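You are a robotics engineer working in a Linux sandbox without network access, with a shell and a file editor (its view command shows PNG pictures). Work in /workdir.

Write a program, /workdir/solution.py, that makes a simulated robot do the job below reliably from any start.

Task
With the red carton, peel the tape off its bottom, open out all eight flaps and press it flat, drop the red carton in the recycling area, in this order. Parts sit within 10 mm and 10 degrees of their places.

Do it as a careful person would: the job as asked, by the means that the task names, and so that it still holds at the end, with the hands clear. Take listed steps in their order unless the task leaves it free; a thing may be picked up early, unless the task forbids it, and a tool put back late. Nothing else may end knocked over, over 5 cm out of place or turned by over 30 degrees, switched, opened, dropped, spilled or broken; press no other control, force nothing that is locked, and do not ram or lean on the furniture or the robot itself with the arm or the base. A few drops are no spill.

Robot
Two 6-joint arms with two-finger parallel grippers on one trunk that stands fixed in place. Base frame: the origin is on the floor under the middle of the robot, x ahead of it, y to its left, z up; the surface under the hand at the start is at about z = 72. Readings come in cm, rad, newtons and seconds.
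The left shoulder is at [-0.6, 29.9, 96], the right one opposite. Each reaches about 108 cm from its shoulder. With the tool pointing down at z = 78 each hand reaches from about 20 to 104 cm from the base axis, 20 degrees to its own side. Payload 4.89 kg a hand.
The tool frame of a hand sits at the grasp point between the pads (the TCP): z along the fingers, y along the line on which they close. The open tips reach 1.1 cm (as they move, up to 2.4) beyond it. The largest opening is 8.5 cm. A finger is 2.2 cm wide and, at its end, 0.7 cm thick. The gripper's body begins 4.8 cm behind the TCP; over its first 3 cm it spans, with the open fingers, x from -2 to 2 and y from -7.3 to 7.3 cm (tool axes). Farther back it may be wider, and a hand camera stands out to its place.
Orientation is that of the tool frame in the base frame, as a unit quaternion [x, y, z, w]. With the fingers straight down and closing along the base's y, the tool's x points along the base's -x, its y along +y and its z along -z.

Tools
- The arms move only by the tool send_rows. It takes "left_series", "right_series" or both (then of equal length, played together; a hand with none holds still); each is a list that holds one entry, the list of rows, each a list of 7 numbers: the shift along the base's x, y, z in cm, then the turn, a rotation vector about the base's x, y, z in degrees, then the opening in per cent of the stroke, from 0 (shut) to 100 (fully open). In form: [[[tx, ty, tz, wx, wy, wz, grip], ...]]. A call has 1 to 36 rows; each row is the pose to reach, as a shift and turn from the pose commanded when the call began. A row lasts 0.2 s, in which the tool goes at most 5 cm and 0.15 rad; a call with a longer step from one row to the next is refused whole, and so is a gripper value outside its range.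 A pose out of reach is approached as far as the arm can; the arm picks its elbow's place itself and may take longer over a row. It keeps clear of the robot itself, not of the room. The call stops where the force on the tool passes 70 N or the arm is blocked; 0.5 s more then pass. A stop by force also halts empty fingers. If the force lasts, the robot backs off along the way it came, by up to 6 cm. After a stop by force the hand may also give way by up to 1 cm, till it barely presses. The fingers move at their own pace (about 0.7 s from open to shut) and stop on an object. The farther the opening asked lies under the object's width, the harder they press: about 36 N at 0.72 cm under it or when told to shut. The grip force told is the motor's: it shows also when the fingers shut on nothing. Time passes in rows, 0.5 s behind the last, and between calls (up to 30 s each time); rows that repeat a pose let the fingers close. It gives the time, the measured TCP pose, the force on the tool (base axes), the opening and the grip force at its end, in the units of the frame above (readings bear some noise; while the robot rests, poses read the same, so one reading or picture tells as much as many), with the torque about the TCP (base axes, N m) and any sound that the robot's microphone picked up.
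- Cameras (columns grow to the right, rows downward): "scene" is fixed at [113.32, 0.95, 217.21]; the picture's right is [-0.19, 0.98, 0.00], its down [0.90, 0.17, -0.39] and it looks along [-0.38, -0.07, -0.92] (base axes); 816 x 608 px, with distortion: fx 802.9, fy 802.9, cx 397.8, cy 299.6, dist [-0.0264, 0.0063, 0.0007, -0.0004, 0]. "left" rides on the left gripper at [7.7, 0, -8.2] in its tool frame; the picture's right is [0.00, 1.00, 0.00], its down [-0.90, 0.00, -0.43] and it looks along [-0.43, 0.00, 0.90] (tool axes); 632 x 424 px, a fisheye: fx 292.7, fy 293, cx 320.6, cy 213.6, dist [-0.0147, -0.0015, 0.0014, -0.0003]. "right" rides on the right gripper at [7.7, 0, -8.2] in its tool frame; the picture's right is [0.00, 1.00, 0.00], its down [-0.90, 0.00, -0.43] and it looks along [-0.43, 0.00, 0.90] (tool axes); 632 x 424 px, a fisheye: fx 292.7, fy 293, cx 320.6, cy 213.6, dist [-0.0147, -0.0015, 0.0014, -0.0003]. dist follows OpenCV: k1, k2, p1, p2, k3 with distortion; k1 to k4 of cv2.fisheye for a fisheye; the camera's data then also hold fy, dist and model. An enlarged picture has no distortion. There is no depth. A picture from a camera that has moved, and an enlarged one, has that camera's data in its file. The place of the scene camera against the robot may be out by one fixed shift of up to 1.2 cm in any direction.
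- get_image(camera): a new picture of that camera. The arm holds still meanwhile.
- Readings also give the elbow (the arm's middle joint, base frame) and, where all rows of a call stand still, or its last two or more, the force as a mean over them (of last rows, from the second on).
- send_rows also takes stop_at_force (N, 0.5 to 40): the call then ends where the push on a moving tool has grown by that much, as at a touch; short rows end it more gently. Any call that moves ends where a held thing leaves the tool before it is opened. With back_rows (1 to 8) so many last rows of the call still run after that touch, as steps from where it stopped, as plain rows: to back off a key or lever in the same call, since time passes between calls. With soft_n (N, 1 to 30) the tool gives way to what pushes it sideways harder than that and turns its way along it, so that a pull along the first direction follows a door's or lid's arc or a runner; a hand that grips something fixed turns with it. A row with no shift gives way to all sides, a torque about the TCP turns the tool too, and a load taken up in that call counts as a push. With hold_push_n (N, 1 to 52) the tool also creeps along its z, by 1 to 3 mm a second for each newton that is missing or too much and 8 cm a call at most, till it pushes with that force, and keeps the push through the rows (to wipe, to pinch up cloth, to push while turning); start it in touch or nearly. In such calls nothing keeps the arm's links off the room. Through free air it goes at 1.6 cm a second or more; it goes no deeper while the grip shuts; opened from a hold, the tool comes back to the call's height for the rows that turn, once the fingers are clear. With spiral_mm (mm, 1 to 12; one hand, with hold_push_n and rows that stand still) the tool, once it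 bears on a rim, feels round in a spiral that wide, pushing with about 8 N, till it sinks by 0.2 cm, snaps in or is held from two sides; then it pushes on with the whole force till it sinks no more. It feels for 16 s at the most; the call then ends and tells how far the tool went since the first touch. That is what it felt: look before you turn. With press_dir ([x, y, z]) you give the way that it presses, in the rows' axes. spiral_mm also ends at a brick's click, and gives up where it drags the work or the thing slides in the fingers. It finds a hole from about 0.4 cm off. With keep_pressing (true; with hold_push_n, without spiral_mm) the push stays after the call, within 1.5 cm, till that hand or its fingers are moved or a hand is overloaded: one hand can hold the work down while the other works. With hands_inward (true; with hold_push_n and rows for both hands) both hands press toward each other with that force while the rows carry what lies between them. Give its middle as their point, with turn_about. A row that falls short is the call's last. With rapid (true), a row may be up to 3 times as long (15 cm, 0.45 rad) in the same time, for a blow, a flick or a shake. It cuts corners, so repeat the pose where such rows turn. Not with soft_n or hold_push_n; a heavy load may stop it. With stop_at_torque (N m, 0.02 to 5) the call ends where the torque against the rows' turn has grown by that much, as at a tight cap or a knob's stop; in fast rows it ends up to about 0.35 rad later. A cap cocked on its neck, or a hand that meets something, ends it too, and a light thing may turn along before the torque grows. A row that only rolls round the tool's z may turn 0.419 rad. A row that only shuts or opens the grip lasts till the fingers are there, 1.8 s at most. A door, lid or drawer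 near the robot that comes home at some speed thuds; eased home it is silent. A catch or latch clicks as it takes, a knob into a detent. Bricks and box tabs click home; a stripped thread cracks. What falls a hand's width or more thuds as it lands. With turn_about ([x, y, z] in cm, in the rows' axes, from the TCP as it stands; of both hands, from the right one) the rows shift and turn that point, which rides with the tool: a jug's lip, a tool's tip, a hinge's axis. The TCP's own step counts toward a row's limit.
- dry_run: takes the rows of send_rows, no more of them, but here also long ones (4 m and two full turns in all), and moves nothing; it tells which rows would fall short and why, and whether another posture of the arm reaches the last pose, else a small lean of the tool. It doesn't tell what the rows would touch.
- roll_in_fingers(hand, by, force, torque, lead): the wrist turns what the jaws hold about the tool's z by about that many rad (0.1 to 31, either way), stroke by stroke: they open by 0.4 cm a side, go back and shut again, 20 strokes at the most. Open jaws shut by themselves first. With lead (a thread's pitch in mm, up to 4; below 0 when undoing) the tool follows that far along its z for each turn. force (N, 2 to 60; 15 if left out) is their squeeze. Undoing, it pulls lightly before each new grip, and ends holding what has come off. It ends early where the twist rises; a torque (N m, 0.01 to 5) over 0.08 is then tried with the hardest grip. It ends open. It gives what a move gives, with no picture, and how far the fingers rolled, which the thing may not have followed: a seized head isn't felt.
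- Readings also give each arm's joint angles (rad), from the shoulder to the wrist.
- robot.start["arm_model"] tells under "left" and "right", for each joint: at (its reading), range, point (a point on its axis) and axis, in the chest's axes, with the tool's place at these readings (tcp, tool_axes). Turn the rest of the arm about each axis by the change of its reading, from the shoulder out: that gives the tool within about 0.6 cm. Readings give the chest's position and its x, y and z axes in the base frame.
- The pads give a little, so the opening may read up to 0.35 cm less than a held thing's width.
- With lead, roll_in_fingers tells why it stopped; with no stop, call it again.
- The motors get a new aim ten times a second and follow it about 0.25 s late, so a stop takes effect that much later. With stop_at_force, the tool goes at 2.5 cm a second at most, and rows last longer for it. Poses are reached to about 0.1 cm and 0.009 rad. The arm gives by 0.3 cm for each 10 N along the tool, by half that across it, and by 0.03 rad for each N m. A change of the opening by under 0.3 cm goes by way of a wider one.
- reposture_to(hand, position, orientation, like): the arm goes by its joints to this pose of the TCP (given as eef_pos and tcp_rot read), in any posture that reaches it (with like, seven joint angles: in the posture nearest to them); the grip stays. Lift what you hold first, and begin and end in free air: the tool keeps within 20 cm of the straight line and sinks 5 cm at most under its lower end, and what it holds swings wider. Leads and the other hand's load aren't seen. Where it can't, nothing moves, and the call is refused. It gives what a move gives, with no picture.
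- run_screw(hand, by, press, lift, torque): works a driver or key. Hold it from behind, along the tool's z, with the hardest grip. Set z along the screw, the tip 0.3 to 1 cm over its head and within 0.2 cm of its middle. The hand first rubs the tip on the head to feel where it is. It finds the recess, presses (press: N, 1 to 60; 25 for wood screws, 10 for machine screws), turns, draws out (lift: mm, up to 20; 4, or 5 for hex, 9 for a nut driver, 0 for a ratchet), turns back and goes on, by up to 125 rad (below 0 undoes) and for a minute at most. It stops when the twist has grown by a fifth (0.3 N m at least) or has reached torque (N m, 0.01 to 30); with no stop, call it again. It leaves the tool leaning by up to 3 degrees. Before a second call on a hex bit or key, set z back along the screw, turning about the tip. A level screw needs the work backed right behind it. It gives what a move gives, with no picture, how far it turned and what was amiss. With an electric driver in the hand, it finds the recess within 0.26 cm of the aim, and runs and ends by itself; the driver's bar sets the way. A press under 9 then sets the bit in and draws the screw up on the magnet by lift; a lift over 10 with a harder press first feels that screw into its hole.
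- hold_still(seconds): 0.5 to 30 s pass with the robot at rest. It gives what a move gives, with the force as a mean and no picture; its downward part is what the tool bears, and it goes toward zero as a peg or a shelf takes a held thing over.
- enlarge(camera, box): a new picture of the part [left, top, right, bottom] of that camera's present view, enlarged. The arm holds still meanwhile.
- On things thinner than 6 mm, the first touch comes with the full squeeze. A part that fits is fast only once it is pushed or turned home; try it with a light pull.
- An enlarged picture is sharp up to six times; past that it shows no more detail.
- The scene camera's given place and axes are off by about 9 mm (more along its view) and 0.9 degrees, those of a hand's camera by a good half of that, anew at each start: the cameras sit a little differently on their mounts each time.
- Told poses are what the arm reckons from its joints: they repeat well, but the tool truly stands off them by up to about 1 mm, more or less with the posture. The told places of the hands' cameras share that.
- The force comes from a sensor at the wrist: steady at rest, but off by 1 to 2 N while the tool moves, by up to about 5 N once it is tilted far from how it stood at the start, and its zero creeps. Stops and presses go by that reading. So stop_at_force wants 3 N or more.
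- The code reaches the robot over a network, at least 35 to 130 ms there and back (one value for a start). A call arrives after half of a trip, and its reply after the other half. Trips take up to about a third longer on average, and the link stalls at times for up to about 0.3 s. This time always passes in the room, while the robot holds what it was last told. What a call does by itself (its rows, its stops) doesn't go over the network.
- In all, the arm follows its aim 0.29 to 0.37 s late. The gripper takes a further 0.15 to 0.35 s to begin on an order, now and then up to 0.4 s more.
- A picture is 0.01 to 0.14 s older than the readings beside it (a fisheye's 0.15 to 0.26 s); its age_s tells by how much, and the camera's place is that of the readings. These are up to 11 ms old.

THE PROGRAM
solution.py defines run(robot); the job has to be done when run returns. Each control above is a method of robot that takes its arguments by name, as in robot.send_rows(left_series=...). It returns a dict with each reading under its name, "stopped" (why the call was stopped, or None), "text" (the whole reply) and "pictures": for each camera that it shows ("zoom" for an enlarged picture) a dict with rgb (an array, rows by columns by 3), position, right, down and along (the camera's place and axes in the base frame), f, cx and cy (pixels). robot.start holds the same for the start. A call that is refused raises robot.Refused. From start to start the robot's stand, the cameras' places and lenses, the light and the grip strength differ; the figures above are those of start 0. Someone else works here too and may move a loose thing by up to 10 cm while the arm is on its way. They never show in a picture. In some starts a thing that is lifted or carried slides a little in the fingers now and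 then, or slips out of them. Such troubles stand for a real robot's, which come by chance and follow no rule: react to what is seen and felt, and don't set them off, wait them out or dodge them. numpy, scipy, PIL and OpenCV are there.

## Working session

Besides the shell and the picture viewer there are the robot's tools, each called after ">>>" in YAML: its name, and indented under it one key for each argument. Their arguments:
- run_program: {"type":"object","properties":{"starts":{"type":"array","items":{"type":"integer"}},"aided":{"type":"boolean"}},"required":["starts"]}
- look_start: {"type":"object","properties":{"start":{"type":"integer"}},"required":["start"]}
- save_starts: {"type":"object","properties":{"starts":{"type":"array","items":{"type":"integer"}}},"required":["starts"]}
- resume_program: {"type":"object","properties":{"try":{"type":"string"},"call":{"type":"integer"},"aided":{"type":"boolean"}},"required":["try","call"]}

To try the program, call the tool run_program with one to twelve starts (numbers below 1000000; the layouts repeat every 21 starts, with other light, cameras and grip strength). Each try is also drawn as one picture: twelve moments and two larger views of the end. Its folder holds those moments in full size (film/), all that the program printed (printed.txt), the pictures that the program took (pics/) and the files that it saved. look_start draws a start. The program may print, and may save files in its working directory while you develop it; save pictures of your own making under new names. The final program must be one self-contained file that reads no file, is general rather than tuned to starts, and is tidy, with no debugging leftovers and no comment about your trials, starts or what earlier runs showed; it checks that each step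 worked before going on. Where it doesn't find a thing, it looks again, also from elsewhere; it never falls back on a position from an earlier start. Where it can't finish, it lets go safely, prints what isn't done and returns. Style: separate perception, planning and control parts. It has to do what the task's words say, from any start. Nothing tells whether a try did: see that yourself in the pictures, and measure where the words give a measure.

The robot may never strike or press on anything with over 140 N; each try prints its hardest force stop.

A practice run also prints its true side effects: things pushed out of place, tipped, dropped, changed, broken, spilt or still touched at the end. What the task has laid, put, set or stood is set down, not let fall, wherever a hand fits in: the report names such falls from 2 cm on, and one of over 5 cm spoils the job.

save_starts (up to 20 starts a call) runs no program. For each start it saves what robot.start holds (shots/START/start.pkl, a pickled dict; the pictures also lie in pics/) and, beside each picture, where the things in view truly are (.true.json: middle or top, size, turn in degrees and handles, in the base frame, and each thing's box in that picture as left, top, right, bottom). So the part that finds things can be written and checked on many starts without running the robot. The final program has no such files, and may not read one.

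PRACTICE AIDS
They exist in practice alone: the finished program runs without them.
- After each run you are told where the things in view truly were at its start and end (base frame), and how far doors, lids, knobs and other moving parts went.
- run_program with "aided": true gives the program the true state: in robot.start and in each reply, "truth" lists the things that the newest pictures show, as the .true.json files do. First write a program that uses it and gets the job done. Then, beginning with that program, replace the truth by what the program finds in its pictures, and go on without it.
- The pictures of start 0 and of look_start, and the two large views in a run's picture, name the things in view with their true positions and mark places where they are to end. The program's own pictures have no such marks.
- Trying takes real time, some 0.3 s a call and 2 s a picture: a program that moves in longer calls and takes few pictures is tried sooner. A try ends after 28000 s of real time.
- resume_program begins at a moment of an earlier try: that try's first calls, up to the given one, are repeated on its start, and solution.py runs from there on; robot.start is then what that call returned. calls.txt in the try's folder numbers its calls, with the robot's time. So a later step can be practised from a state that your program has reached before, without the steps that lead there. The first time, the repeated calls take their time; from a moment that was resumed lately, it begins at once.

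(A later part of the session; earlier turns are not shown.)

```bash
cd /workdir; ls; ls dev; wc -l dev/*.py; cat dev/lib0.py
```

```text
dev
dump.py
pics
runs
shots
solution.py
start0
v
L.py
base.py
base2.py
cam.py
e1.py
e2.py
e3.py
e4.py
e5.py
fake.py
kin.py
last.sh
lib0.py
mont.py
pr.sh
srch.py
srch2.py
srch3.py
srch4.py
t.py
x.py
  153 dev/L.py
  134 dev/base.py
   68 dev/base2.py
   35 dev/cam.py
   18 dev/e1.py
   13 dev/e2.py
   17 dev/e3.py
   22 dev/e4.py
   47 dev/e5.py
   68 dev/fake.py
   31 dev/kin.py
   87 dev/lib0.py
   13 dev/mont.py
   16 dev/srch.py
   50 dev/srch2.py
   22 dev/srch3.py
   19 dev/srch4.py
   10 dev/t.py
   24 dev/x.py
  847 total
import numpy as np, pickle
from scipy.spatial.transform import Rotation as Rot, Slerp
np.set_printoptions(precision=2, suppress=True, linewidth=200)
A=lambda *v: np.array(v,float)
def unit(v):
    v=np.asarray(v,float); return v/np.linalg.norm(v)
def frame(z,x=None,y=None):
    z=unit(z)
    if x is not None:
        x=unit(np.asarray(x,float)-np.dot(x,z)*z); y=np.cross(z,x)
    else:
        y=unit(np.asarray(y,float)-np.dot(y,z)*z); x=np.cross(y,z)
    return np.column_stack([x,y,z])
def rot(ax,deg): return Rot.from_rotvec(unit(ax)*np.radians(deg)).as_matrix()
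DOWN=frame([0,0,-1],x=[-1,0,0])
class Bot:
    def __init__(s,robot):
        s.r=robot; s.last=robot.start; s.p={}; s.R={}; s.g={}; s.truth={}
        s.n=0
        for h in ('left','right'):
            s.sync(h); s.g[h]=min(100,max(0,s.last[h+'_gripper_width']/8.5*100))
            if s.last[h+'_grip_force']>5: s.g[h]=0
        s.note(s.last)
    def sync(s,h):
        s.p[h]=np.array(s.last[h+'_eef_pos'],float); s.R[h]=Rot.from_quat(s.last[h+'_tcp_rot']).as_matrix()
    def note(s,rep):
        t=rep.get('truth')
        if t:
            if isinstance(t,dict): t=t.get('things',t)
            for x in t: s.truth[x['name']]=x
    def pos(s,h): return np.array(s.last[h+'_eef_pos'],float)
    def F(s,h): return np.array(s.last[h+'_contact_force'],float)
    def rows(s,paths,**kw):
        n=max(len(v) for v in paths.values())
        i=0
        while i<n:
            args={}
            for h,v in paths.items():
                v=v+[v[-1]]*(n-len(v))
                rows=[]
                for p,R,g in v[i:i+36]:
                    rows.append([*map(float,p-s.p[h]),*map(float,np.degrees(Rot.from_matrix(R@s.R[h].T).as_rotvec())),float(g)])
                args[h+'_series']=[rows]
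            rep=s.r.send_rows(**args,**kw); s.last=rep; s.note(rep); s.n+=1
            for h,v in paths.items():
                v=v+[v[-1]]*(n-len(v))
                s.p[h],s.R[h],s.g[h]=v[min(i+36,n)-1]
            extra=[l for l in rep['text'].split('\n') if l and not l.startswith(('time:','left_','right_','chest','left joints allow','right joints allow'))]
            if extra: print('   NOTE',extra)
            if rep['stopped'] or 'short by' in rep['text'] or 'out of reach' in rep['text']:
                print('STOPPED',rep['stopped'])
                for h in paths: s.sync(h)
                return rep
            i+=36
        return rep
    def path(s,h,way,v=4.0,w=7.5):
        p0,R0,g0=s.p[h],s.R[h],s.g[h]; out=[]
        for p,R,g in way:
            p=p0 if p is None else np.array(p,float); R=R0 if R is None else R; g=g0 if g is None else g
            rv=Rot.from_matrix(R@R0.T).as_rotvec()
            n=int(max(1,np.ceil(np.linalg.norm(p-p0)/v-1e-6),np.ceil(np.degrees(np.linalg.norm(rv))/w-1e-6)))
            for k in range(1,n+1):
                out.append((p0+(p-p0)*k/n,Rot.from_rotvec(rv*k/n).as_matrix()@R0,g))
            p0,R0,g0=p,R,g
        return out
    def go(s,h,p=None,R=None,g=None,v=4.0,w=7.5,**kw):
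        return s.rows({h:s.path(h,[(p,R,g)],v,w)},**kw)
    def way(s,h,way,v=4.0,w=7.5,**kw):
        return s.rows({h:s.path(h,way,v,w)},**kw)
    def grip(s,h,g): return s.rows({h:[(s.p[h],s.R[h],g)]})
    def pic(s,c):
        rep=s.r.get_image(camera=c); s.note(rep); s.n+=1; return rep
    def zoom(s,c,box):
        rep=s.r.enlarge(camera=c,box=box); s.note(rep); s.n+=1; return rep
    def show(s,tag=''):
        l=s.last
        print('[%d] %s t=%.1f'%(s.n,tag,l['time']),*['%s p%s F%s M%s w%.2f gf%.0f'%(h[0].upper(),A(*l[h+'_eef_pos']),A(*l[h+'_contact_force']),A(*l[h+'_moment']),l[h+'_gripper_width'],l[h+'_grip_force']) for h in ('left','right')])
def tr(rep,full=False):
    t=rep.get('truth') or []
    if isinstance(t,dict): t=t.get('things',t)
    o=[]
    for x in t:
        if x['name'].startswith('red'):
            if full: print('   ',{k:v for k,v in x.items() if k!='box'})
            elif 'now' in x: o.append('%s=%.0f'%(x['name'][11:].replace(' flap','').replace(' ','_'),x['now']))
            else: o.append('%s c%s yaw%s tilt%s'%(x['name'],x.get('centre'),x.get('yaw'),x.get('tilt')))
    if o: print('    ',' '.join(sorted(o)))
```

```bash
cd /workdir; cat dev/base.py; cat dev/base2.py; cat dev/x.py
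```

```text
Z=A(0,0,1)
def hd(deg): return A(np.cos(np.radians(deg)),np.sin(np.radians(deg)),0)
def ang(v): return np.degrees(np.arctan2(v[1],v[0]))
class Pose:
    def __init__(s,O,R): s.O=np.array(O,float); s.R=R
    def __call__(s,u,v,w): return s.O+s.R@A(u,v,w)
    def about(s,p,Q): return Pose(p+Q@(s.O-p),Q@s.R)
    def moved(s,d): return Pose(s.O+d,s.R)
def true_pose(b,cams=('scene',),guess=None):
    """frame of the right wall (u along it)"""
    if type(b.r).__name__=='Fake': return guess
    T={}
    for c in cams:
        r=b.pic(c); tr(r); T.update({x['name']:x for x in r['truth'] or []})
    for n,v in (('red carton side panel',-9.65),('red carton far side panel',9.65)):
        if n in T:
            t=T[n]; w=unit(t['axis']); u=unit(A(*t['centre'])-t['pivot']); u=unit(rot(w,-np.sign(v)*0.66)@u); R=frame(w,x=u)
            C=Pose(A(*t['centre'])-R@A(13.25,v,8.8),R)
            if v>0:
                a=np.radians(t['now']); C=C.moved(-R@A(19*np.sin(a),19*(np.cos(a)-1),0))
            print('   pose',C.O,'u',R[:,0],'w',R[:,2],'mid',C(13.25,0,8.8),'psi %.1f'%ang(-R[:,2])); return C
    return guess
def lying(mid,psi):
    R=frame(-hd(psi),x=hd(psi-90)); return Pose(A(mid[0],mid[1],72)-R@A(13.25,-9.8,8.8),R)
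def upright(mid,yaw):
    R=rot(Z,yaw); return Pose(A(mid[0],mid[1],72)-R@A(13.25,0,0),R)
def probe(b,h,xy):
    b.go(h,A(*xy,77),DOWN,0); b.grip(h,0)
    b.rows({h:b.path(h,[(A(*xy,72.5),None,0)],v=0.2)},stop_at_force=5); b.show('probe')
    b.go(h,A(*xy,85))
def s1(b,C,mid,psi):
    h='right'; R=C.R@DOWN
    b.way(h,[(C(13.25,7.5,34),R,100),(C(13.25,7.5,22.8),None,None)])
    b.way(h,[(C(13.25,7.5+2.15*k/8,22.8),None,100-12.5*k) for k in range(1,9)]+[(None,None,0)]*3); b.show('flap held')
    def hand(C,a):
        Q=C.R@rot([1,0,0],a); return C(13.25,9.65,17.4)+Q@A(0,0,5.4),Q@DOWN,0
    m0=C(13.25,0,0)[:2]; y0=ang(C.R[:,0]); d=(psi-90-y0)%360; m1=A(*mid)+18.5*hd(psi)[:2]
    way=[hand(upright(m0+(m1-m0)*k,y0+d*k).moved(0.2*Z),0) for k in np.linspace(0,1,28)]
    b.way(h,way); b.show('turned'); true_pose(b)
    C1=upright(m1,psi-90); way=[]
    for t in np.linspace(0,90,19)[1:]:
        Ct=C1.about(C1(0,-9.8,0),rot(C1.R[:,0],t)).moved(0.1*Z); way.append(hand(Ct,-t))
    b.way(h,way+[hand(lying(mid,psi),-90)],v=2); b.show('tipped'); true_pose(b); Ct=lying(mid,psi)
    b.grip(h,60)
    b.way(h,[(b.p[h]+1.5*Z+Ct.R[:,2]*4,None,None),(b.p[h]+12*Z+Ct.R[:,2]*5,None,None)])
def tab_hand(phi,beta):
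    f=np.radians(phi); t=A(np.sin(f),0,np.cos(f)); n=A(np.cos(f),0,-np.sin(f)); be=np.radians(beta)
    z=-t*np.cos(be)-A(0,1,0)*np.sin(be); x=t*np.sin(be)-A(0,1,0)*np.cos(be)
    return frame(z,x=x),n
def s3(b,C,beta=60,phi=70):
    h='right'; Rl,n=tab_hand(phi,beta); R=C.R@Rl; z=Rl[:,2]; x=Rl[:,0]
    def tcp(w,gap,g): # wall-side finger's pad corner
        return C(*(A(26.65+gap+0.7*n[0],-1.2,w)+n*(g*0.085/2)-2.35*z+1.1*x))
    g=45
    b.way(h,[(A(45,-30,112),rot(Z,-10)@DOWN,g),(tcp(7.6,5,g)+A(0,0,14),R,g),(tcp(7.6,4,g),R,g)]); b.pic(h)
    b.go(h,tcp(7.6,0.1,g),v=1); b.show('wall'); tr(b.pic(h))
    b.go(h,tcp(4.7,0.1,g),v=0.4); b.show('under'); tr(b.pic(h))
    b.way(h,[(tcp(4.62,0.1,k),R,k) for k in (40,35,30,25,20,15,10,5,0,0,0,0)]); b.show('pinch'); tr(b.pic(h))

def tape(b,C,cams=('scene','right')):
    o={}
    for c in cams:
        r=b.pic(c)
        for t in r['truth'] or []:
            if t['name']=='red carton tape length':
                p=C.R.T@(A(*t['pivot'])-C.O); o[(round(p[0],1),round(p[2],1))]=round(t['now'])
            if t['name']=='red carton far side panel': o['yaw']=round(ang(A(*t['axis']))-ang(C.R[:,2]),1); o['shear']=t['now']
    print('     tape',o)
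def loc(b,C,tag):
    F=C.R.T@b.F('right'); G=C.R.T@b.F('left'); p=C.R.T@(b.pos('right')-C.O)
    print(tag,'[%d] p(%.2f %.2f) pull %.1f at %.0f v%.1f Mz %.2f | hold u%.1f w%.1f N%.1f w%.2f'%(b.n,p[0],p[2],np.hypot(F[0],F[2]),np.degrees(np.arctan2(-F[0],-F[2]))%360,F[1],b.last['right_moment'][2],G[0],G[2],G[1],b.last['right_gripper_width']))
def flaps(b,cams=('scene','right'),tag=''):
    o={}
    for c in cams:
        r=b.pic(c)
        for t in r['truth'] or []:
            n=t['name']
            if n.startswith('red carton') and 'now' in t and 'tape' not in n: o[n[11:].replace(' flap','').replace('bottom ','b').replace('top ','t').replace('far side panel','shear').replace('side panel','shear').replace('end panel','shear')]=round(t['now'])
    print('     ',tag,' '.join('%s=%d'%kv for kv in sorted(o.items())))
def aim(head,pitch,roll=0):
    z=hd(head)*np.cos(np.radians(pitch))-Z*np.sin(np.radians(pitch)); return rot(z,roll)@frame(z,x=Z if pitch<89 else hd(head))

def press(b,h,C,u,w,xdir,via,f=48):
    p=C(u,9.8,w)+2.4*Z; R=frame(-Z,x=xdir)
    b.way(h,[(C(via[0],9.8,via[1])+16*Z,R,0),(p+7*Z,R,0),(p+0.5*Z,None,0)])
    r=b.rows({h:[(b.p[h],R,0)]*10},hold_push_n=f,keep_pressing=True); b.sync(h); b.show('press')
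def sc(a): return A(np.sin(np.radians(a)),np.cos(np.radians(a)))
def s4(b,C,phi=70,end=190):
    h='right'; J0=C(26.7,0,4.5); p0,R0=b.p[h],b.R[h]
    def hand(T,aT):
        Q=rot(Z,aT-phi); return C(T[0],0,T[1])+Q@(p0-J0),Q@R0,0
    b.way(h,[hand((26.7,4.5),a) for a in np.linspace(phi,110,7)[1:]]); loc(b,C,'tab up')
    for lo,hi in ((0,40),(40,80),(80,120),(120,155),(155,end)):
        b.way(h,[hand(A(26.7,0)+A(-0.2,-0.4)*min(1,a/90)+4.5*sc(a),np.interp(a,[0,90,end],[110,120,150])) for a in np.linspace(lo,hi,9)[1:]]); loc(b,C,'a1=%d'%hi)
    flaps(b)
    for s in np.arange(3,31,3.0):
        r=b.go(h,*hand(A(26.5-s,-0.4)+(4.5+s)*sc(end),150),v=0.8); loc(b,C,'s=%.2f'%s)
        if s%6==0: flaps(b,('right',))
        if r['stopped']: break
def s5(b,xy):
    h='right'
    b.way(h,[(A(*xy,82.3),None,0),(A(*xy,75.6),None,0)])
    b.rows({h:b.path(h,[(A(*xy,74),None,0)],v=0.2)},stop_at_force=3); b.show('down')
    b.grip(h,40); b.way(h,[(b.p[h]+12*Z,None,None),(A(50,-55,105),DOWN,0)])
def wedge(b,C,delta=40,pitch=25):
    h='left'; R=aim(ang(-C.R[:,0])-delta,pitch,90); d=-sc(90-delta)
    E=lambda uw,v:(C(uw[0],v,uw[1])-2.35*R[:,2]+1.1*R[:,0],R,0)
    K=A(26.65,0.5)+A(0.03,-0.03)
    b.way(h,[(C(38,22,6),None,0),(C(36,14,0),R,0),E(K-5*d+A(1,-1),1),E(K-2*d+A(0.3,-0.3),1)]); r=b.pic(h); b.zoom(h,[220,150,420,300])
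    for s in (-0.5,0,0.35,0.7):
        b.go(h,*E(K+s*d,1),v=0.3); print('s',s,C.R.T@b.F(h)); flaps(b,('left',))
    P=K+0.7*d
    for k in range(3):
        P=P+0.6*A(-0.3,-0.95); b.go(h,*E(P,1),v=0.3); print('out',P,C.R.T@b.F(h)); flaps(b,('left',))
    b.go(h,*E(A(23.5,-2.5),1.8),v=0.5); print('in',C.R.T@b.F(h)); flaps(b,('left',))
    for a0,a1 in ((20,90),(90,195)):
        b.way(h,[E((23.5,0.2-7.5*sc(a)[0]),9.65-7.5*sc(a)[1]) for a in np.linspace(a0,a1,12)]); print('arc',C.R.T@b.F(h)); flaps(b,('left','scene'))
    b.way(h,[(b.p[h]+8*C.R[:,0]-2*C.R[:,2],None,0),(A(42,15,112),DOWN,0)]); flaps(b,('left','scene'))
def lower_flap(b,C):
    h='right'; R=aim(ang(C.R[:,2]),60,180); T=lambda v,w:(C(13.25,v,w)-2.35*R[:,2],R,0)
    b.way(h,[(C(13.25,22,-10),R,0),T(5,-4),T(1.2,1.2),T(-2.2,2.0)]); flaps(b,('right',))
    b.way(h,[T(-9.65+max(0.95,7*sc(a)[1]),0.2-7*sc(a)[0]+1.2*sc(a)[1]) for a in np.linspace(0,85,12)]); print(b.F(h)); flaps(b,('right',))
    b.go(h,b.p[h]+8*Z); flaps(b,('right',))
def end_flap(b,C,sg):
    """sg=+1: back flap"""
    h='right'; u0=13.25+sg*13.25
    R=aim(ang(C.R[:,2])+sg*45,50,180); T=lambda u,w,R=R:(C(u,-3,w)-2.35*R[:,2],R,0)
    b.way(h,[(C(13.25,6,-10),R,0),T(13.25-sg*6,-4),T(13.25+sg*1.5,3),T(13.25+sg*5,4.3)]); print(b.F(h)); flaps(b,('right',))
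    way=[]
    for a in np.linspace(-25,110,16):
        way.append(T(u0-sg*7.5*sc(a)[1],0.5-7.5*sc(a)[0]))
    b.way(h,way[:8]); print(b.F(h)); flaps(b,('right',))
    b.way(h,way[8:]); print(b.F(h)); flaps(b,('right',))
    b.go(h,C(13.25,6,-14)); flaps(b,('right',))
def FK(b): return type(b.r).__name__=='Fake'
def tipat(C,R,u,v,w): return (C(u,v,w)-2.35*R[:,2],R,0)
def fl(b,C,h='right'): return np.round(C.R.T@b.F(h),1)
def side_flaps(b,C):
    h='right'; hu=ang(-C.R[:,0])
    R=aim(hu+40,50,180)
    def lead(R,u,v,w):
        x=R[:,0]*np.sign(R[2,0]); y=R[:,1]*np.sign(-R[:,1]@C.R[:,2])
        return (C(u,v,w)-2.35*R[:,2]-1.1*x-0.7*y,R,0)
    b.way(h,[(C(33,24,-8),R,0),lead(R,29,0,-1.5)]); b.pic(h)
    b.way(h,[lead(R,27,0,-0.3),lead(R,26.1,0,-0.3)],v=0.4); print('in',fl(b,C)); flaps(b,(h,))
    b.way(h,[lead(R,25.6,0,-1.2),lead(R,25.0,0.3,-2.6)],v=0.4); print('out',fl(b,C)); flaps(b,(h,))
    R=aim(hu+10,45,180)
    b.way(h,[lead(R,24.0,0.5,-3.2)],v=0.5); print('turn',fl(b,C)); flaps(b,(h,))
    def up(a): # finger under the upper flap
        s,c=sc(a); return lead(R,24,9.65-7*s-2.6*c,0.2-7*c-0.6+0.6*c)
    b.way(h,[up(a) for a in np.linspace(55,0,9)]); print('up',fl(b,C)); flaps(b,(h,'scene'))
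    b.way(h,[up(a) for a in np.linspace(-7,-28,4)]); print('up',fl(b,C)); flaps(b,(h,'scene'))
    R2=aim(hu+10,60,180)
    b.way(h,[up(0),lead(R,24,1,-5),lead(R2,24,0.5,-1.8)]); print('mid',fl(b,C)); flaps(b,(h,))
    def dn(a):
        s,c=sc(a); return lead(R2,23.5,-9.65+7.3*s+1.8*c,0.2-7.3*c-0.3)
    b.way(h,[dn(a) for a in np.linspace(70,0,10)]); print('down',fl(b,C)); flaps(b,(h,))
    b.way(h,[lead(R2,29,-3,-8),lead(R2,28,6,-14)]); flaps(b,(h,'scene'))
def end_flap(b,C,sg):
    h='right'; u0=13.25+sg*13.25
    R=aim(ang(C.R[:,2])+sg*35,36,180); y=R[:,1]*np.sign(R[:,1]@C.R[:,2])
    T=lambda u,w,v=-4: (C(u,v,w)-1.1*R[:,2]-4.25*y,R,100)
    b.way(h,[T(13.25-sg*5,-9,0),T(13.25-sg*3,-4,-3),T(13.25+sg*1.2,2.8),T(13.25+sg*4.6,2.6)]); print(fl(b,C)); flaps(b,(h,))
    def P(a):
        s,c=sc(a); return T(u0-sg*(7.8*s+0.6*c),0.5-7.8*c+0.6*s,np.interp(a,[40,90],[-2.5,-4]))
    b.way(h,[P(a) for a in np.linspace(95,40,8)],v=1); print(fl(b,C)); flaps(b,(h,))
    b.way(h,[P(a) for a in np.linspace(32,-35,8)]); print(fl(b,C)); flaps(b,(h,))
    b.way(h,[P(10),T(13.25,-10,0)]); flaps(b,(h,))
def shear(b,C):
    h='left'; p0=b.p[h].copy()
    P=lambda a: (p0+C.R@A(19*sc(a)[0],19*(sc(a)[1]-1),0),None,0)
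    r=b.way(h,[P(a) for a in np.linspace(0,40,14)[1:]],stop_at_force=25); print('shear',fl(b,C,h)); flaps(b,('scene','right'))
def wait(b,t):
    if not FK(b): b.r.hold_still(seconds=t)
def push(b,h,C,u,w,f,n=8):
    b.go(h,C(u,-9.8+1.2,w)+2.4*Z)
    b.rows({h:[(b.p[h],b.R[h],0)]*n},hold_push_n=f); b.sync(h); print('push',u,w,b.F(h),b.pos(h)[2]-2.4-72)
def press_flat(b,C):
    h='right'; R=frame(-Z,x=-C.R[:,2]); T=lambda u,hh,w:(C(u,-9.8+hh,w)+2.4*Z,R,0)
    b.way(h,[T(12,16,12),T(12,7,16)]+[T(12,1.2+6.5*sc(a)[0],17.1+6.5*sc(a)[1]-1.1) for a in (70,55,40,25,10)]); push(b,h,C,12,22.5,15,6)
    for u,w in ((22,22),(26,8.8),(3,8.8),(10,-5),(24,-5)):
        b.way(h,[(b.p[h]+3*Z,None,0),T(u,4,w)]); push(b,h,C,u,w,25,6)
    b.way(h,[(b.p[h]+20*Z,None,0),(A(45,-45,110),DOWN,0)]); flaps(b,('scene','left','right'))
def repost(b,h,p,R,like):
    q=np.radians(like); rep=b.r.reposture_to(hand=h,position=list(map(float,p)),orientation=list(map(float,Rot.from_matrix(R).as_quat())),like=list(map(float,np.insert(q,2,0))))
    b.last=rep; b.n+=1; b.sync(h); print('repost',np.round(np.degrees(rep[h+'_joint angles'])),rep['stopped'])
def carry(b,C,area):
    h='left'; hu=ang(-C.R[:,0]); R=aim(hu,0,90); G=C(45.5-1.8,-9.8+0.7,8.8)
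    b.go(h,A(G[0],G[1]+5,112)); repost(b,h,G+A(0,3,35),aim(hu,45,90),[15,10,120,0,-60,-90])
    z=R[:,2]
    b.way(h,[(G-6.5*z+14*Z,R,60),(G-6.5*z,R,60)]); b.pic(h); b.show('before'); b.go(h,G,v=1); b.pic(h); b.show('in')
    b.way(h,[(None,None,g) for g in (45,30,15,0,0,0,0)]); b.show('grip'); flaps(b,('scene','left'))
    b.go(h,G+9*Z,v=1); b.show('lift'); flaps(b,('scene','left','right')); true_pose(b)
    R1=aim(0,0,90); G1=A(area[0]-22,area[1],72.7)
    b.go(h,G1+9*Z,R1,v=2,w=4); b.show('over'); flaps(b,('scene','left','right')); true_pose(b)
    b.go(h,G1+4.5*Z,aim(0,4,90),v=1); b.show('low'); flaps(b,('scene','left','right')); true_pose(b)
    tip=G1+4.5*Z+A(2.4,0,-0.5)
    def H(tip,pitch,g):
        R=aim(0,pitch,90); y=R[:,1]*np.sign(R[2,1]); return tip-2.3*R[:,2]+y*g*0.0425,R,g
    b.way(h,[H(tip,4,20),H(tip,4,30),H(tip,4,40),H(tip-0.5*Z,20,50),H(tip-2*Z,35,60),H(A(tip[0]-1,tip[1],73.5),50,60)],v=1,w=4); b.show('tilt'); flaps(b,('scene','left')); true_pose(b)
    b.way(h,[H(A(tip[0]-8,tip[1],73.5),50,60)],v=1); b.show('out'); true_pose(b)
    b.go(h,b.p[h]+A(-3,0,25)); flaps(b,('scene','left','right'))
def run(robot):
    b=Bot(robot); off=robot.off if FK(b) else A(*b.truth['recycling area']['top'])-A(88.5,12,72)
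    C=true_pose(b,guess=Pose(A(59,-21,72)+off,rot(Z,2.8)))
    b.go('left',[42,20,115])
    mid,psi=(min(71,75+off[0]),-22+off[1]),-135
    s1(b,C,mid,psi)
    b.go('right',[45,-40,115],DOWN)
    C=true_pose(b,guess=lying(mid,psi))
    press(b,'left',C,20,10,C.R[:,2],(33,8))
    C=true_pose(b,guess=C)
    s3(b,C); s4(b,C); s5(b,(49+off[0],-92)); flaps(b); print('CALL',b.n)
    b.rows({'left':[(b.p['left'],b.R['left'],0)]*6},hold_push_n=25,keep_pressing=True); b.sync('left'); b.show('press')
    C=true_pose(b,guess=C)
    side_flaps(b,C); print('CALL',b.n)
    C=true_pose(b,guess=C)
    b.go('right',C(15,8,-16),aim(ang(C.R[:,2])-20,60,180))
    end_flap(b,C,-1); end_flap(b,C,1); print('CALL',b.n)
    b.go('right',C(18,20,-20),aim(ang(C.R[:,2]),60,180)); true_pose(b)
    shear(b,C); b.go('left',[42,20,115],DOWN); print('CALL',b.n)
    C=true_pose(b,guess=C)
    press_flat(b,C); print('CALL',b.n)
    C=true_pose(b,guess=C)
    carry(b,C,A(88.5,12)+off[:2])
    print('.'*2500)
```

```bash
cd /workdir; cat dev/fake.py; cat dev/kin.py; cat dev/cam.py; cat dev/pr.sh; cat dev/mont.py
```

```text
from L import *
def seg_d(a,b,c,d):
    t=np.linspace(0,1,12)[:,None]; P=a+(b-a)*t; v=d-c
    s=np.clip((P-c)@v/max(v@v,1e-9),0,1)[:,None]
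    return np.linalg.norm(P-c-s*v,axis=1).min()
def caps(arm,q):
    p,R,P,X=arm.fk(q); z=R[:,2]; y=R[:,1]; x=R[:,0]; C=p-24.2*z
    o=unit(P[4]-P[3]); e=unit(C-P[4])
    return {'upper':(P[1],P[2]+13.1*o,5.5),'elbow':(P[2]+2*o,P[2]+14*o,6),'fore':(P[2],P[3],4.2),'w1':(P[3]-2*o,P[4],4.5),'w2':(P[4]-e,C,4.5),
      'w3':(C-2*z,p-11*z,4.3),'body':(p-7*z-4.3*y,p-7*z+4.3*y,2.2),'fing':(p-5*z,p+1.3*z,1.1),'cam':(p+7.7*x-8.2*z,p+8.7*x-10.5*z,2.3)}
class Refused(Exception): pass
class Fake:
    Refused=Refused
    def __init__(s,start,verbose=True):
        s.start=pickle.load(open(f'/workdir/shots/{start}/start.pkl','rb')); s.verbose=verbose
        T={}
        for c in ['scene','left','right']:
            for t in json.load(open(f'/workdir/shots/{start}/pics/000_{c}.true.json'))['things']: T[t['name']]=t
        s.start['truth']=list(T.values()); s.off=A(*T['recycling area']['top'])-A(88.5,12,72)
        s.arm={h:Arm(s.start['arm_model'][h]) for h in('left','right')}; s.q={h:s.arm[h].q0.copy() for h in s.arm}
        s.cmd={h:(A(*s.start[h+'_eef_pos']),Rot.from_quat(s.start[h+'_tcp_rot']).as_matrix()) for h in s.arm}; s.t=0; s.n=0; s.g={h:100 for h in s.arm}
    def at(s,spec):
        for h,(p,R) in spec.items():
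            s.q[h],e=s.arm[h].follow(p,R,s.q[h]); s.cmd[h]=(p,R)
        s.start=s.rep(); return s
    def rep(s):
        r=dict(s.start); r['text']=''; r['time']=s.t; r['truth']=None
        for h in s.arm:
            p,R,_,_=s.arm[h].fk(s.q[h]); r[h+'_eef_pos']=list(p); r[h+'_tcp_rot']=list(Rot.from_matrix(R).as_quat()); r[h+'_gripper_width']=s.g[h]*0.085
            r[h+'_joint angles']=list(np.insert(s.q[h],2,0))
        return r
    def clear(s):
        K={h:caps(s.arm[h],s.q[h]) for h in s.arm}; o=s.off; out={}
        out['arms']=min((seg_d(a[0],a[1],b[0],b[1])-a[2]-b[2],i+'/'+j) for i,a in K['left'].items() for j,b in K['right'].items())
        out['pole']=min((seg_d(a[0],a[1],A(62,40,0)+o,A(62,40,250)+o)-a[2]-2.5,i) for i,a in K['left'].items())
        for h in K:
            out[h[0]+'tab']=min((min(np.linalg.norm(P-np.clip(P,lo+o,hi+o)) for P in np.linspace(a[0],a[1],5) for lo,hi in((A(40,-150,40),A(60,-7,72)),(A(60,-150,40),A(113,38,72))))-a[2],i) for i,a in K[h].items() if i!='fing')
            out[h[0]+'self']=min((seg_d(K[h][i][0],K[h][i][1],K[h][j][0],K[h][j][1])-K[h][i][2]-K[h][j][2],i+'/'+j) for i in('fore','upper') for j in('w3','body','cam'))
            lo,hi=A(-20,-55,70),A(20,55,80)
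            out[h[0]+'plate']=min((min(np.linalg.norm(P-np.clip(P,lo,hi)) for P in np.linspace(a[0],a[1],6))-a[2],i) for i,a in K[h].items() if i not in('upper','elbow'))
            lo,hi=A(86,-120,72)+o,A(113,-36,100)+o
            out[h[0]+'box']=min((min(np.linalg.norm(P-np.clip(P,lo,hi)) for P in np.linspace(a[0],a[1],5))-a[2],i) for i,a in K[h].items())
        return out
    def send_rows(s,left_series=None,right_series=None,**kw):
        S={h:v[0] for h,v in(('left',left_series),('right',right_series)) if v}; s.n+=1
        n=len(next(iter(S.values()))); worst={}; err={h:0 for h in S}; dq={h:0 for h in S}; sing={h:9 for h in S}; new={}
        for k in range(n):
            for h in S:
                r=np.array(S[h][k]); p=s.cmd[h][0]+r[:3]; R=Rot.from_rotvec(np.radians(r[3:6])).as_matrix()@s.cmd[h][1]
                q,e=s.arm[h].follow(p,R,s.q[h]); dq[h]=max(dq[h],np.abs(q-s.q[h]).max()); s.q[h]=q; err[h]=max(err[h],e); new[h]=(p,R); s.g[h]=r[6]
                sing[h]=min(sing[h],abs(np.sin(q[4])))
            if k%2==0 or k==n-1:
                for a,v in s.clear().items(): worst[a]=min(worst.get(a,(999,'')),v)
        s.cmd.update(new); s.t+=0.2*n+0.6
        bad=any(e>2e-3 for e in err.values()) or any(v[0]<3 for v in worst.values()) or any(v>0.4 for v in dq.values()) or any(v<0.25 for v in sing.values())
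        if s.verbose or bad:
            print('  !!' if bad else '    ','call',s.n,*['%s q%s err%.3f dq%.2f s%.2f'%(h[0],np.round(np.degrees(s.q[h])).astype(int),err[h],dq[h],sing[h]) for h in S],*['%s=%.0f(%s)'%(a,*v) for a,v in worst.items() if v[0]<6])
        return s.rep()
    def reposture_to(s,hand,position,orientation,like=None):
        R=Rot.from_quat(orientation).as_matrix(); q0=s.q[hand] if like is None else np.array(like)[[0,1,3,4,5,6]]
        q,e=s.arm[hand].ik(A(*position),R,q0,200); s.q[hand]=q; s.cmd[hand]=(A(*position),R); s.n+=1
        print('  !!' if e>2e-3 else '    ','call',s.n,'reposture',np.round(np.degrees(q)),'err%.3f'%e); return s.rep()
    def get_image(s,**k): return s.rep()
    enlarge=get_image; hold_still=get_image
if __name__=='__main__':
    import sys
    ns={}; exec(open('/workdir/solution.py').read(),ns); ns['Bot'].show=lambda s,tag='':print(tag) if tag else None
    for st in sys.argv[1:]: print('START',st); ns['run'](Fake(int(st)).at(ns['FAKE_AT']() if 'FAKE_AT' in ns else {}))
class Arm:
    IDX=[0,1,3,4,5,6]
    def __init__(s,m):
        i=s.IDX
        s.q0=np.array(m['at'])[i]; s.lim=np.array(m['range'])[i]
        s.pt=np.array(m['point'])[i]+[0,0,96]; s.ax=np.array(m['axis'])[i]; s.ax/=np.linalg.norm(s.ax,axis=1)[:,None]
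        s.tcp=np.array(m['tcp'])+[0,0,96]; s.R0=Rot.from_matrix(np.array(m['tool_axes']).T).as_matrix()
    def fk(s,q):
        R=np.eye(3); t=np.zeros(3); P=[];X=[]
        Rs=Rot.from_rotvec(s.ax*(q-s.q0)[:,None]).as_matrix()
        for k in range(6):
            P.append(R@s.pt[k]+t); X.append(R@s.ax[k])
            t=t+R@(s.pt[k]-Rs[k]@s.pt[k]); R=R@Rs[k]
        return R@s.tcp+t,R@s.R0,np.array(P),np.array(X)
    def ik(s,p,R,q,n=30):
        q=q.copy()
        for _ in range(n):
            p1,R1,P,X=s.fk(q)
            e=np.r_[(p-p1)/30,Rot.from_matrix(R@R1.T).as_rotvec()]
            if np.linalg.norm(e)<1e-4: break
            J=np.r_[np.cross(X,p1-P).T/30,X.T]
            d=J.T@np.linalg.solve(J@J.T+1e-4*np.eye(6),e)
            q=np.clip(q+d*min(1,0.3/np.abs(d).max()),s.lim[:,0],s.lim[:,1])
        return q,np.linalg.norm(e)
    def follow(s,p,R,q):
        p0,R0,_,_=s.fk(q); rv=Rot.from_matrix(R@R0.T).as_rotvec()
        n=int(max(1,np.linalg.norm(p-p0)/5,np.linalg.norm(rv)/0.15))
        worst=0
        for k in range(1,n+1):
            q,e=s.ik(p0+(p-p0)*k/n,Rot.from_rotvec(rv*k/n).as_matrix()@R0,q); worst=max(worst,e)
        return q,worst
import cv2, json
def load_pic(path):
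    d=json.load(open(path.replace('.png','.json')))
    for k in ('position','right','down','along','dist'):
        if k in d: d[k]=np.array(d[k],float)
    d['rgb']=cv2.imread(path)[...,::-1].copy(); return d
def project(c,P):
    P=np.asarray(P,float)-c['position']; x=P@c['right']; y=P@c['down']; z=P@c['along']
    m=c.get('model'); k=c.get('dist')
    if m=='fisheye':
        r=np.hypot(x,y)+1e-9; t=np.arctan2(r,z); s=t*(1+k[0]*t**2+k[1]*t**4+k[2]*t**6+k[3]*t**8)/r; a,b=x*s,y*s
    else:
        a,b=x/z,y/z
        if m=='radial':
            r=a*a+b*b; s=1+k[0]*r+k[1]*r*r+k[4]*r**3
            a,b=a*s+2*k[2]*a*b+k[3]*(r+2*a*a),b*s+k[2]*(r+2*b*b)+2*k[3]*a*b
    return np.stack([c['f']*a+c['cx'],c.get('fy',c['f'])*b+c['cy']],-1)
def rays(c,uv):
    uv=np.asarray(uv,float).reshape(-1,1,2); K=np.array([[c['f'],0,c['cx']],[0,c.get('fy',c['f']),c['cy']],[0,0,1]])
    m=c.get('model')
    if m=='fisheye': n=cv2.fisheye.undistortPoints(uv,K,np.array(c['dist']))
    else: n=cv2.undistortPoints(uv,K,np.array(c['dist']) if m else None)
    n=n.reshape(-1,2); d=n[:,:1]*c['right']+n[:,1:]*c['down']+c['along']
    return d/np.linalg.norm(d,axis=1)[:,None]
def onz(c,uv,z):
    d=rays(c,uv); return c['position']+d*((z-c['position'][2])/d[:,2])[:,None]
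def tri(obs):
    M=np.zeros((3,3)); v=np.zeros(3)
    for c,uv in obs:
        d=rays(c,uv)[0]; Q=np.eye(3)-np.outer(d,d); M+=Q; v+=Q@c['position']
    return np.linalg.solve(M,v)
def ortho(c,z,x0=25,x1=120,y0=-80,y1=50,s=6):
    X,Y=np.meshgrid(np.arange(x1,x0,-1/s),np.arange(y1,y0,-1/s),indexing='ij')
    uv=project(c,np.stack([X,Y,np.full_like(X,z)],-1)).astype(np.float32)
    return cv2.remap(c['rgb'],uv[...,0],uv[...,1],cv2.INTER_LINEAR)
#!/bin/bash
d=$(ls -d /workdir/runs/*/ | tail -1); cat $d/printed.txt | sed 's/red carton //g; s/  */ /g; s/np.float64//g' | cut -c1-${1:-240} | grep -v '^\.\.\.' | grep -v '^ NOTE .*stopped in row'
import sys,glob
from PIL import Image, ImageDraw
def mont(files,out='/workdir/v/m.jpg',cols=2,scale=1.0):
    ims=[Image.open(f).convert('RGB') for f in files]
    ims=[i.resize((int(i.width*scale),int(i.height*scale)),Image.LANCZOS) for i in ims]
    w=max(i.width for i in ims); h=max(i.height for i in ims)
    rows=(len(ims)+cols-1)//cols
    M=Image.new('RGB',(w*cols,h*rows))
    for k,(i,f) in enumerate(zip(ims,files)):
        M.paste(i,(w*(k%cols),h*(k//cols))); ImageDraw.Draw(M).text((w*(k%cols)+3,h*(k//cols)+3),f.split('/')[-1],fill=(255,255,0))
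    M.save(out,quality=88)
if __name__=='__main__':
    mont(sys.argv[3:],cols=int(sys.argv[1]),scale=float(sys.argv[2]))
```

```bash
cd /workdir/dev; cat L.py | head -20; cat lib0.py base.py base2.py x.py > ../solution.py; time python3 fake.py 0 1 2 2>&1 | grep -E '!!|START|CALL'
```

```text
import numpy as np, pickle
from scipy.spatial.transform import Rotation as Rot, Slerp
np.set_printoptions(precision=2, suppress=True, linewidth=200)
A=lambda *v: np.array(v,float)
def unit(v):
    v=np.asarray(v,float); return v/np.linalg.norm(v)
def frame(z,x=None,y=None):
    z=unit(z)
    if x is not None:
        x=unit(np.asarray(x,float)-np.dot(x,z)*z); y=np.cross(z,x)
    else:
        y=unit(np.asarray(y,float)-np.dot(y,z)*z); x=np.cross(y,z)
    return np.column_stack([x,y,z])
def rot(ax,deg): return Rot.from_rotvec(unit(ax)*np.radians(deg)).as_matrix()
DOWN=frame([0,0,-1],x=[-1,0,0])
class Bot:
    def __init__(s,robot):
        s.r=robot; s.last=robot.start; s.p={}; s.R={}; s.g={}; s.truth={}
        s.n=0
        for h in ('left','right'):
START 0
  !! call 12 r q[ 32  33 103 131 120  99] err0.000 dq0.19 s0.87 arms=-0(fore/w3)
CALL 48
CALL 70
  !! call 47 r q[-12  49 125 226  73 -13] err0.000 dq0.37 s0.90 rtab=3(cam) rself=4(fore/w3)
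  !! call 48 r q[-23  46 131 226  64 -21] err0.000 dq0.01 s0.90 rtab=3(cam) rself=5(fore/w3)
  !! call 51 r q[ -16   35  125  151   36 -101] err0.000 dq0.26 s0.59 rtab=3(cam) rself=4(fore/w3)
  !! call 52 r q[ -24   25  137  144   38 -113] err0.000 dq0.02 s0.59 rtab=3(cam)
CALL 87
CALL 92
CALL 114
  !! call 79 l q[ 17  54 137 101 -62 -90] err0.000 dq0.42 s0.88 lplate=2(w3)
  !! call 80 l q[ 22  52 127  90 -67 -90] err0.000 dq0.03 s0.89 ltab=5(cam) lplate=3(w3)
  !! call 84 l q[  23   47  111   63 -113  -88] err0.000 dq0.01 s0.92 ltab=-1(body)
  !! call 85 l q[  19   46   81  -14 -102  -75] err0.000 dq0.13 s0.92 ltab=-0(body)
START 1
  !! call 12 r q[ 40  39  89 120 119 107] err0.000 dq0.20 s0.88 arms=-3(fore/w3)
CALL 48
CALL 70
  !! call 47 r q[  2  50 122 226  83  -5] err0.000 dq0.34 s0.96 rtab=3(cam) rself=4(fore/w3)
  !! call 48 r q[ -9  46 131 230  74 -12] err0.000 dq0.01 s0.96 rtab=3(cam) rself=5(fore/w3)
  !! call 51 r q[ -5  39 125 171  36 -81] err0.000 dq0.26 s0.59 rtab=3(cam) rself=4(fore/w3)
  !! call 52 r q[-10  30 138 168  36 -90] err0.000 dq0.02 s0.59 rtab=3(cam)
CALL 87
CALL 92
  !! call 67 r q[  7  47  77 124  90 -38] err0.000 dq0.07 s1.00 rbox=2(body)
  !! call 68 r q[  7  50  78 127  90 -38] err0.000 dq0.05 s1.00 rbox=2(body)
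  !! call 69 r q[  7  50  78 127  90 -38] err0.000 dq0.00 s1.00 rbox=2(body)
  !! call 70 r q[  5  31 108 139  90 -40] err0.000 dq0.15 s1.00 rbox=2(body)
CALL 114
  !! call 79 l q[ -8  59 147 116 -37 -90] err0.000 dq0.57 s0.61 lself=6(fore/w3) lplate=1(w1)
  !! call 80 l q[  4  54 138 102 -49 -90] err0.000 dq0.04 s0.64 ltab=5(cam) lplate=2(w3)
  !! call 84 l q[  11   42  128   76 -101  -89] err0.000 dq0.02 s0.98 ltab=-1(body)
  !! call 85 l q[  9  36 100  -4 -96 -83] err0.000 dq0.13 s0.98 ltab=-0(body)
START 2
  !! call 12 r q[ 32  33 103 131 120  98] err0.000 dq0.19 s0.87 arms=-0(fore/w3)
CALL 48
CALL 70
  !! call 47 r q[-12  49 124 226  73 -13] err0.000 dq0.37 s0.90 rtab=3(cam) rself=4(fore/w3)
  !! call 48 r q[-23  46 131 226  64 -21] err0.000 dq0.01 s0.90 rtab=3(cam) rself=5(fore/w3)
  !! call 51 r q[ -16   35  125  151   36 -101] err0.000 dq0.26 s0.59 rtab=3(cam) rself=4(fore/w3)
  !! call 52 r q[ -24   25  136  144   38 -113] err0.000 dq0.02 s0.59 rtab=3(cam)
CALL 87
CALL 92
CALL 114
  !! call 79 l q[ 17  54 137 101 -62 -90] err0.000 dq0.42 s0.88 lplate=2(w3)
  !! call 80 l q[ 22  52 127  90 -67 -90] err0.000 dq0.03 s0.89 lplate=3(w3)
  !! call 84 l q[  21   49  104   59 -111  -88] err0.000 dq0.01 s0.93 ltab=-1(body)
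  !! call 85 l q[  17   51   71  -19 -101  -77] err0.000 dq0.12 s0.94 ltab=-0(body)
real	0m7.671s
user	0m7.793s
sys	0m0.073s
```

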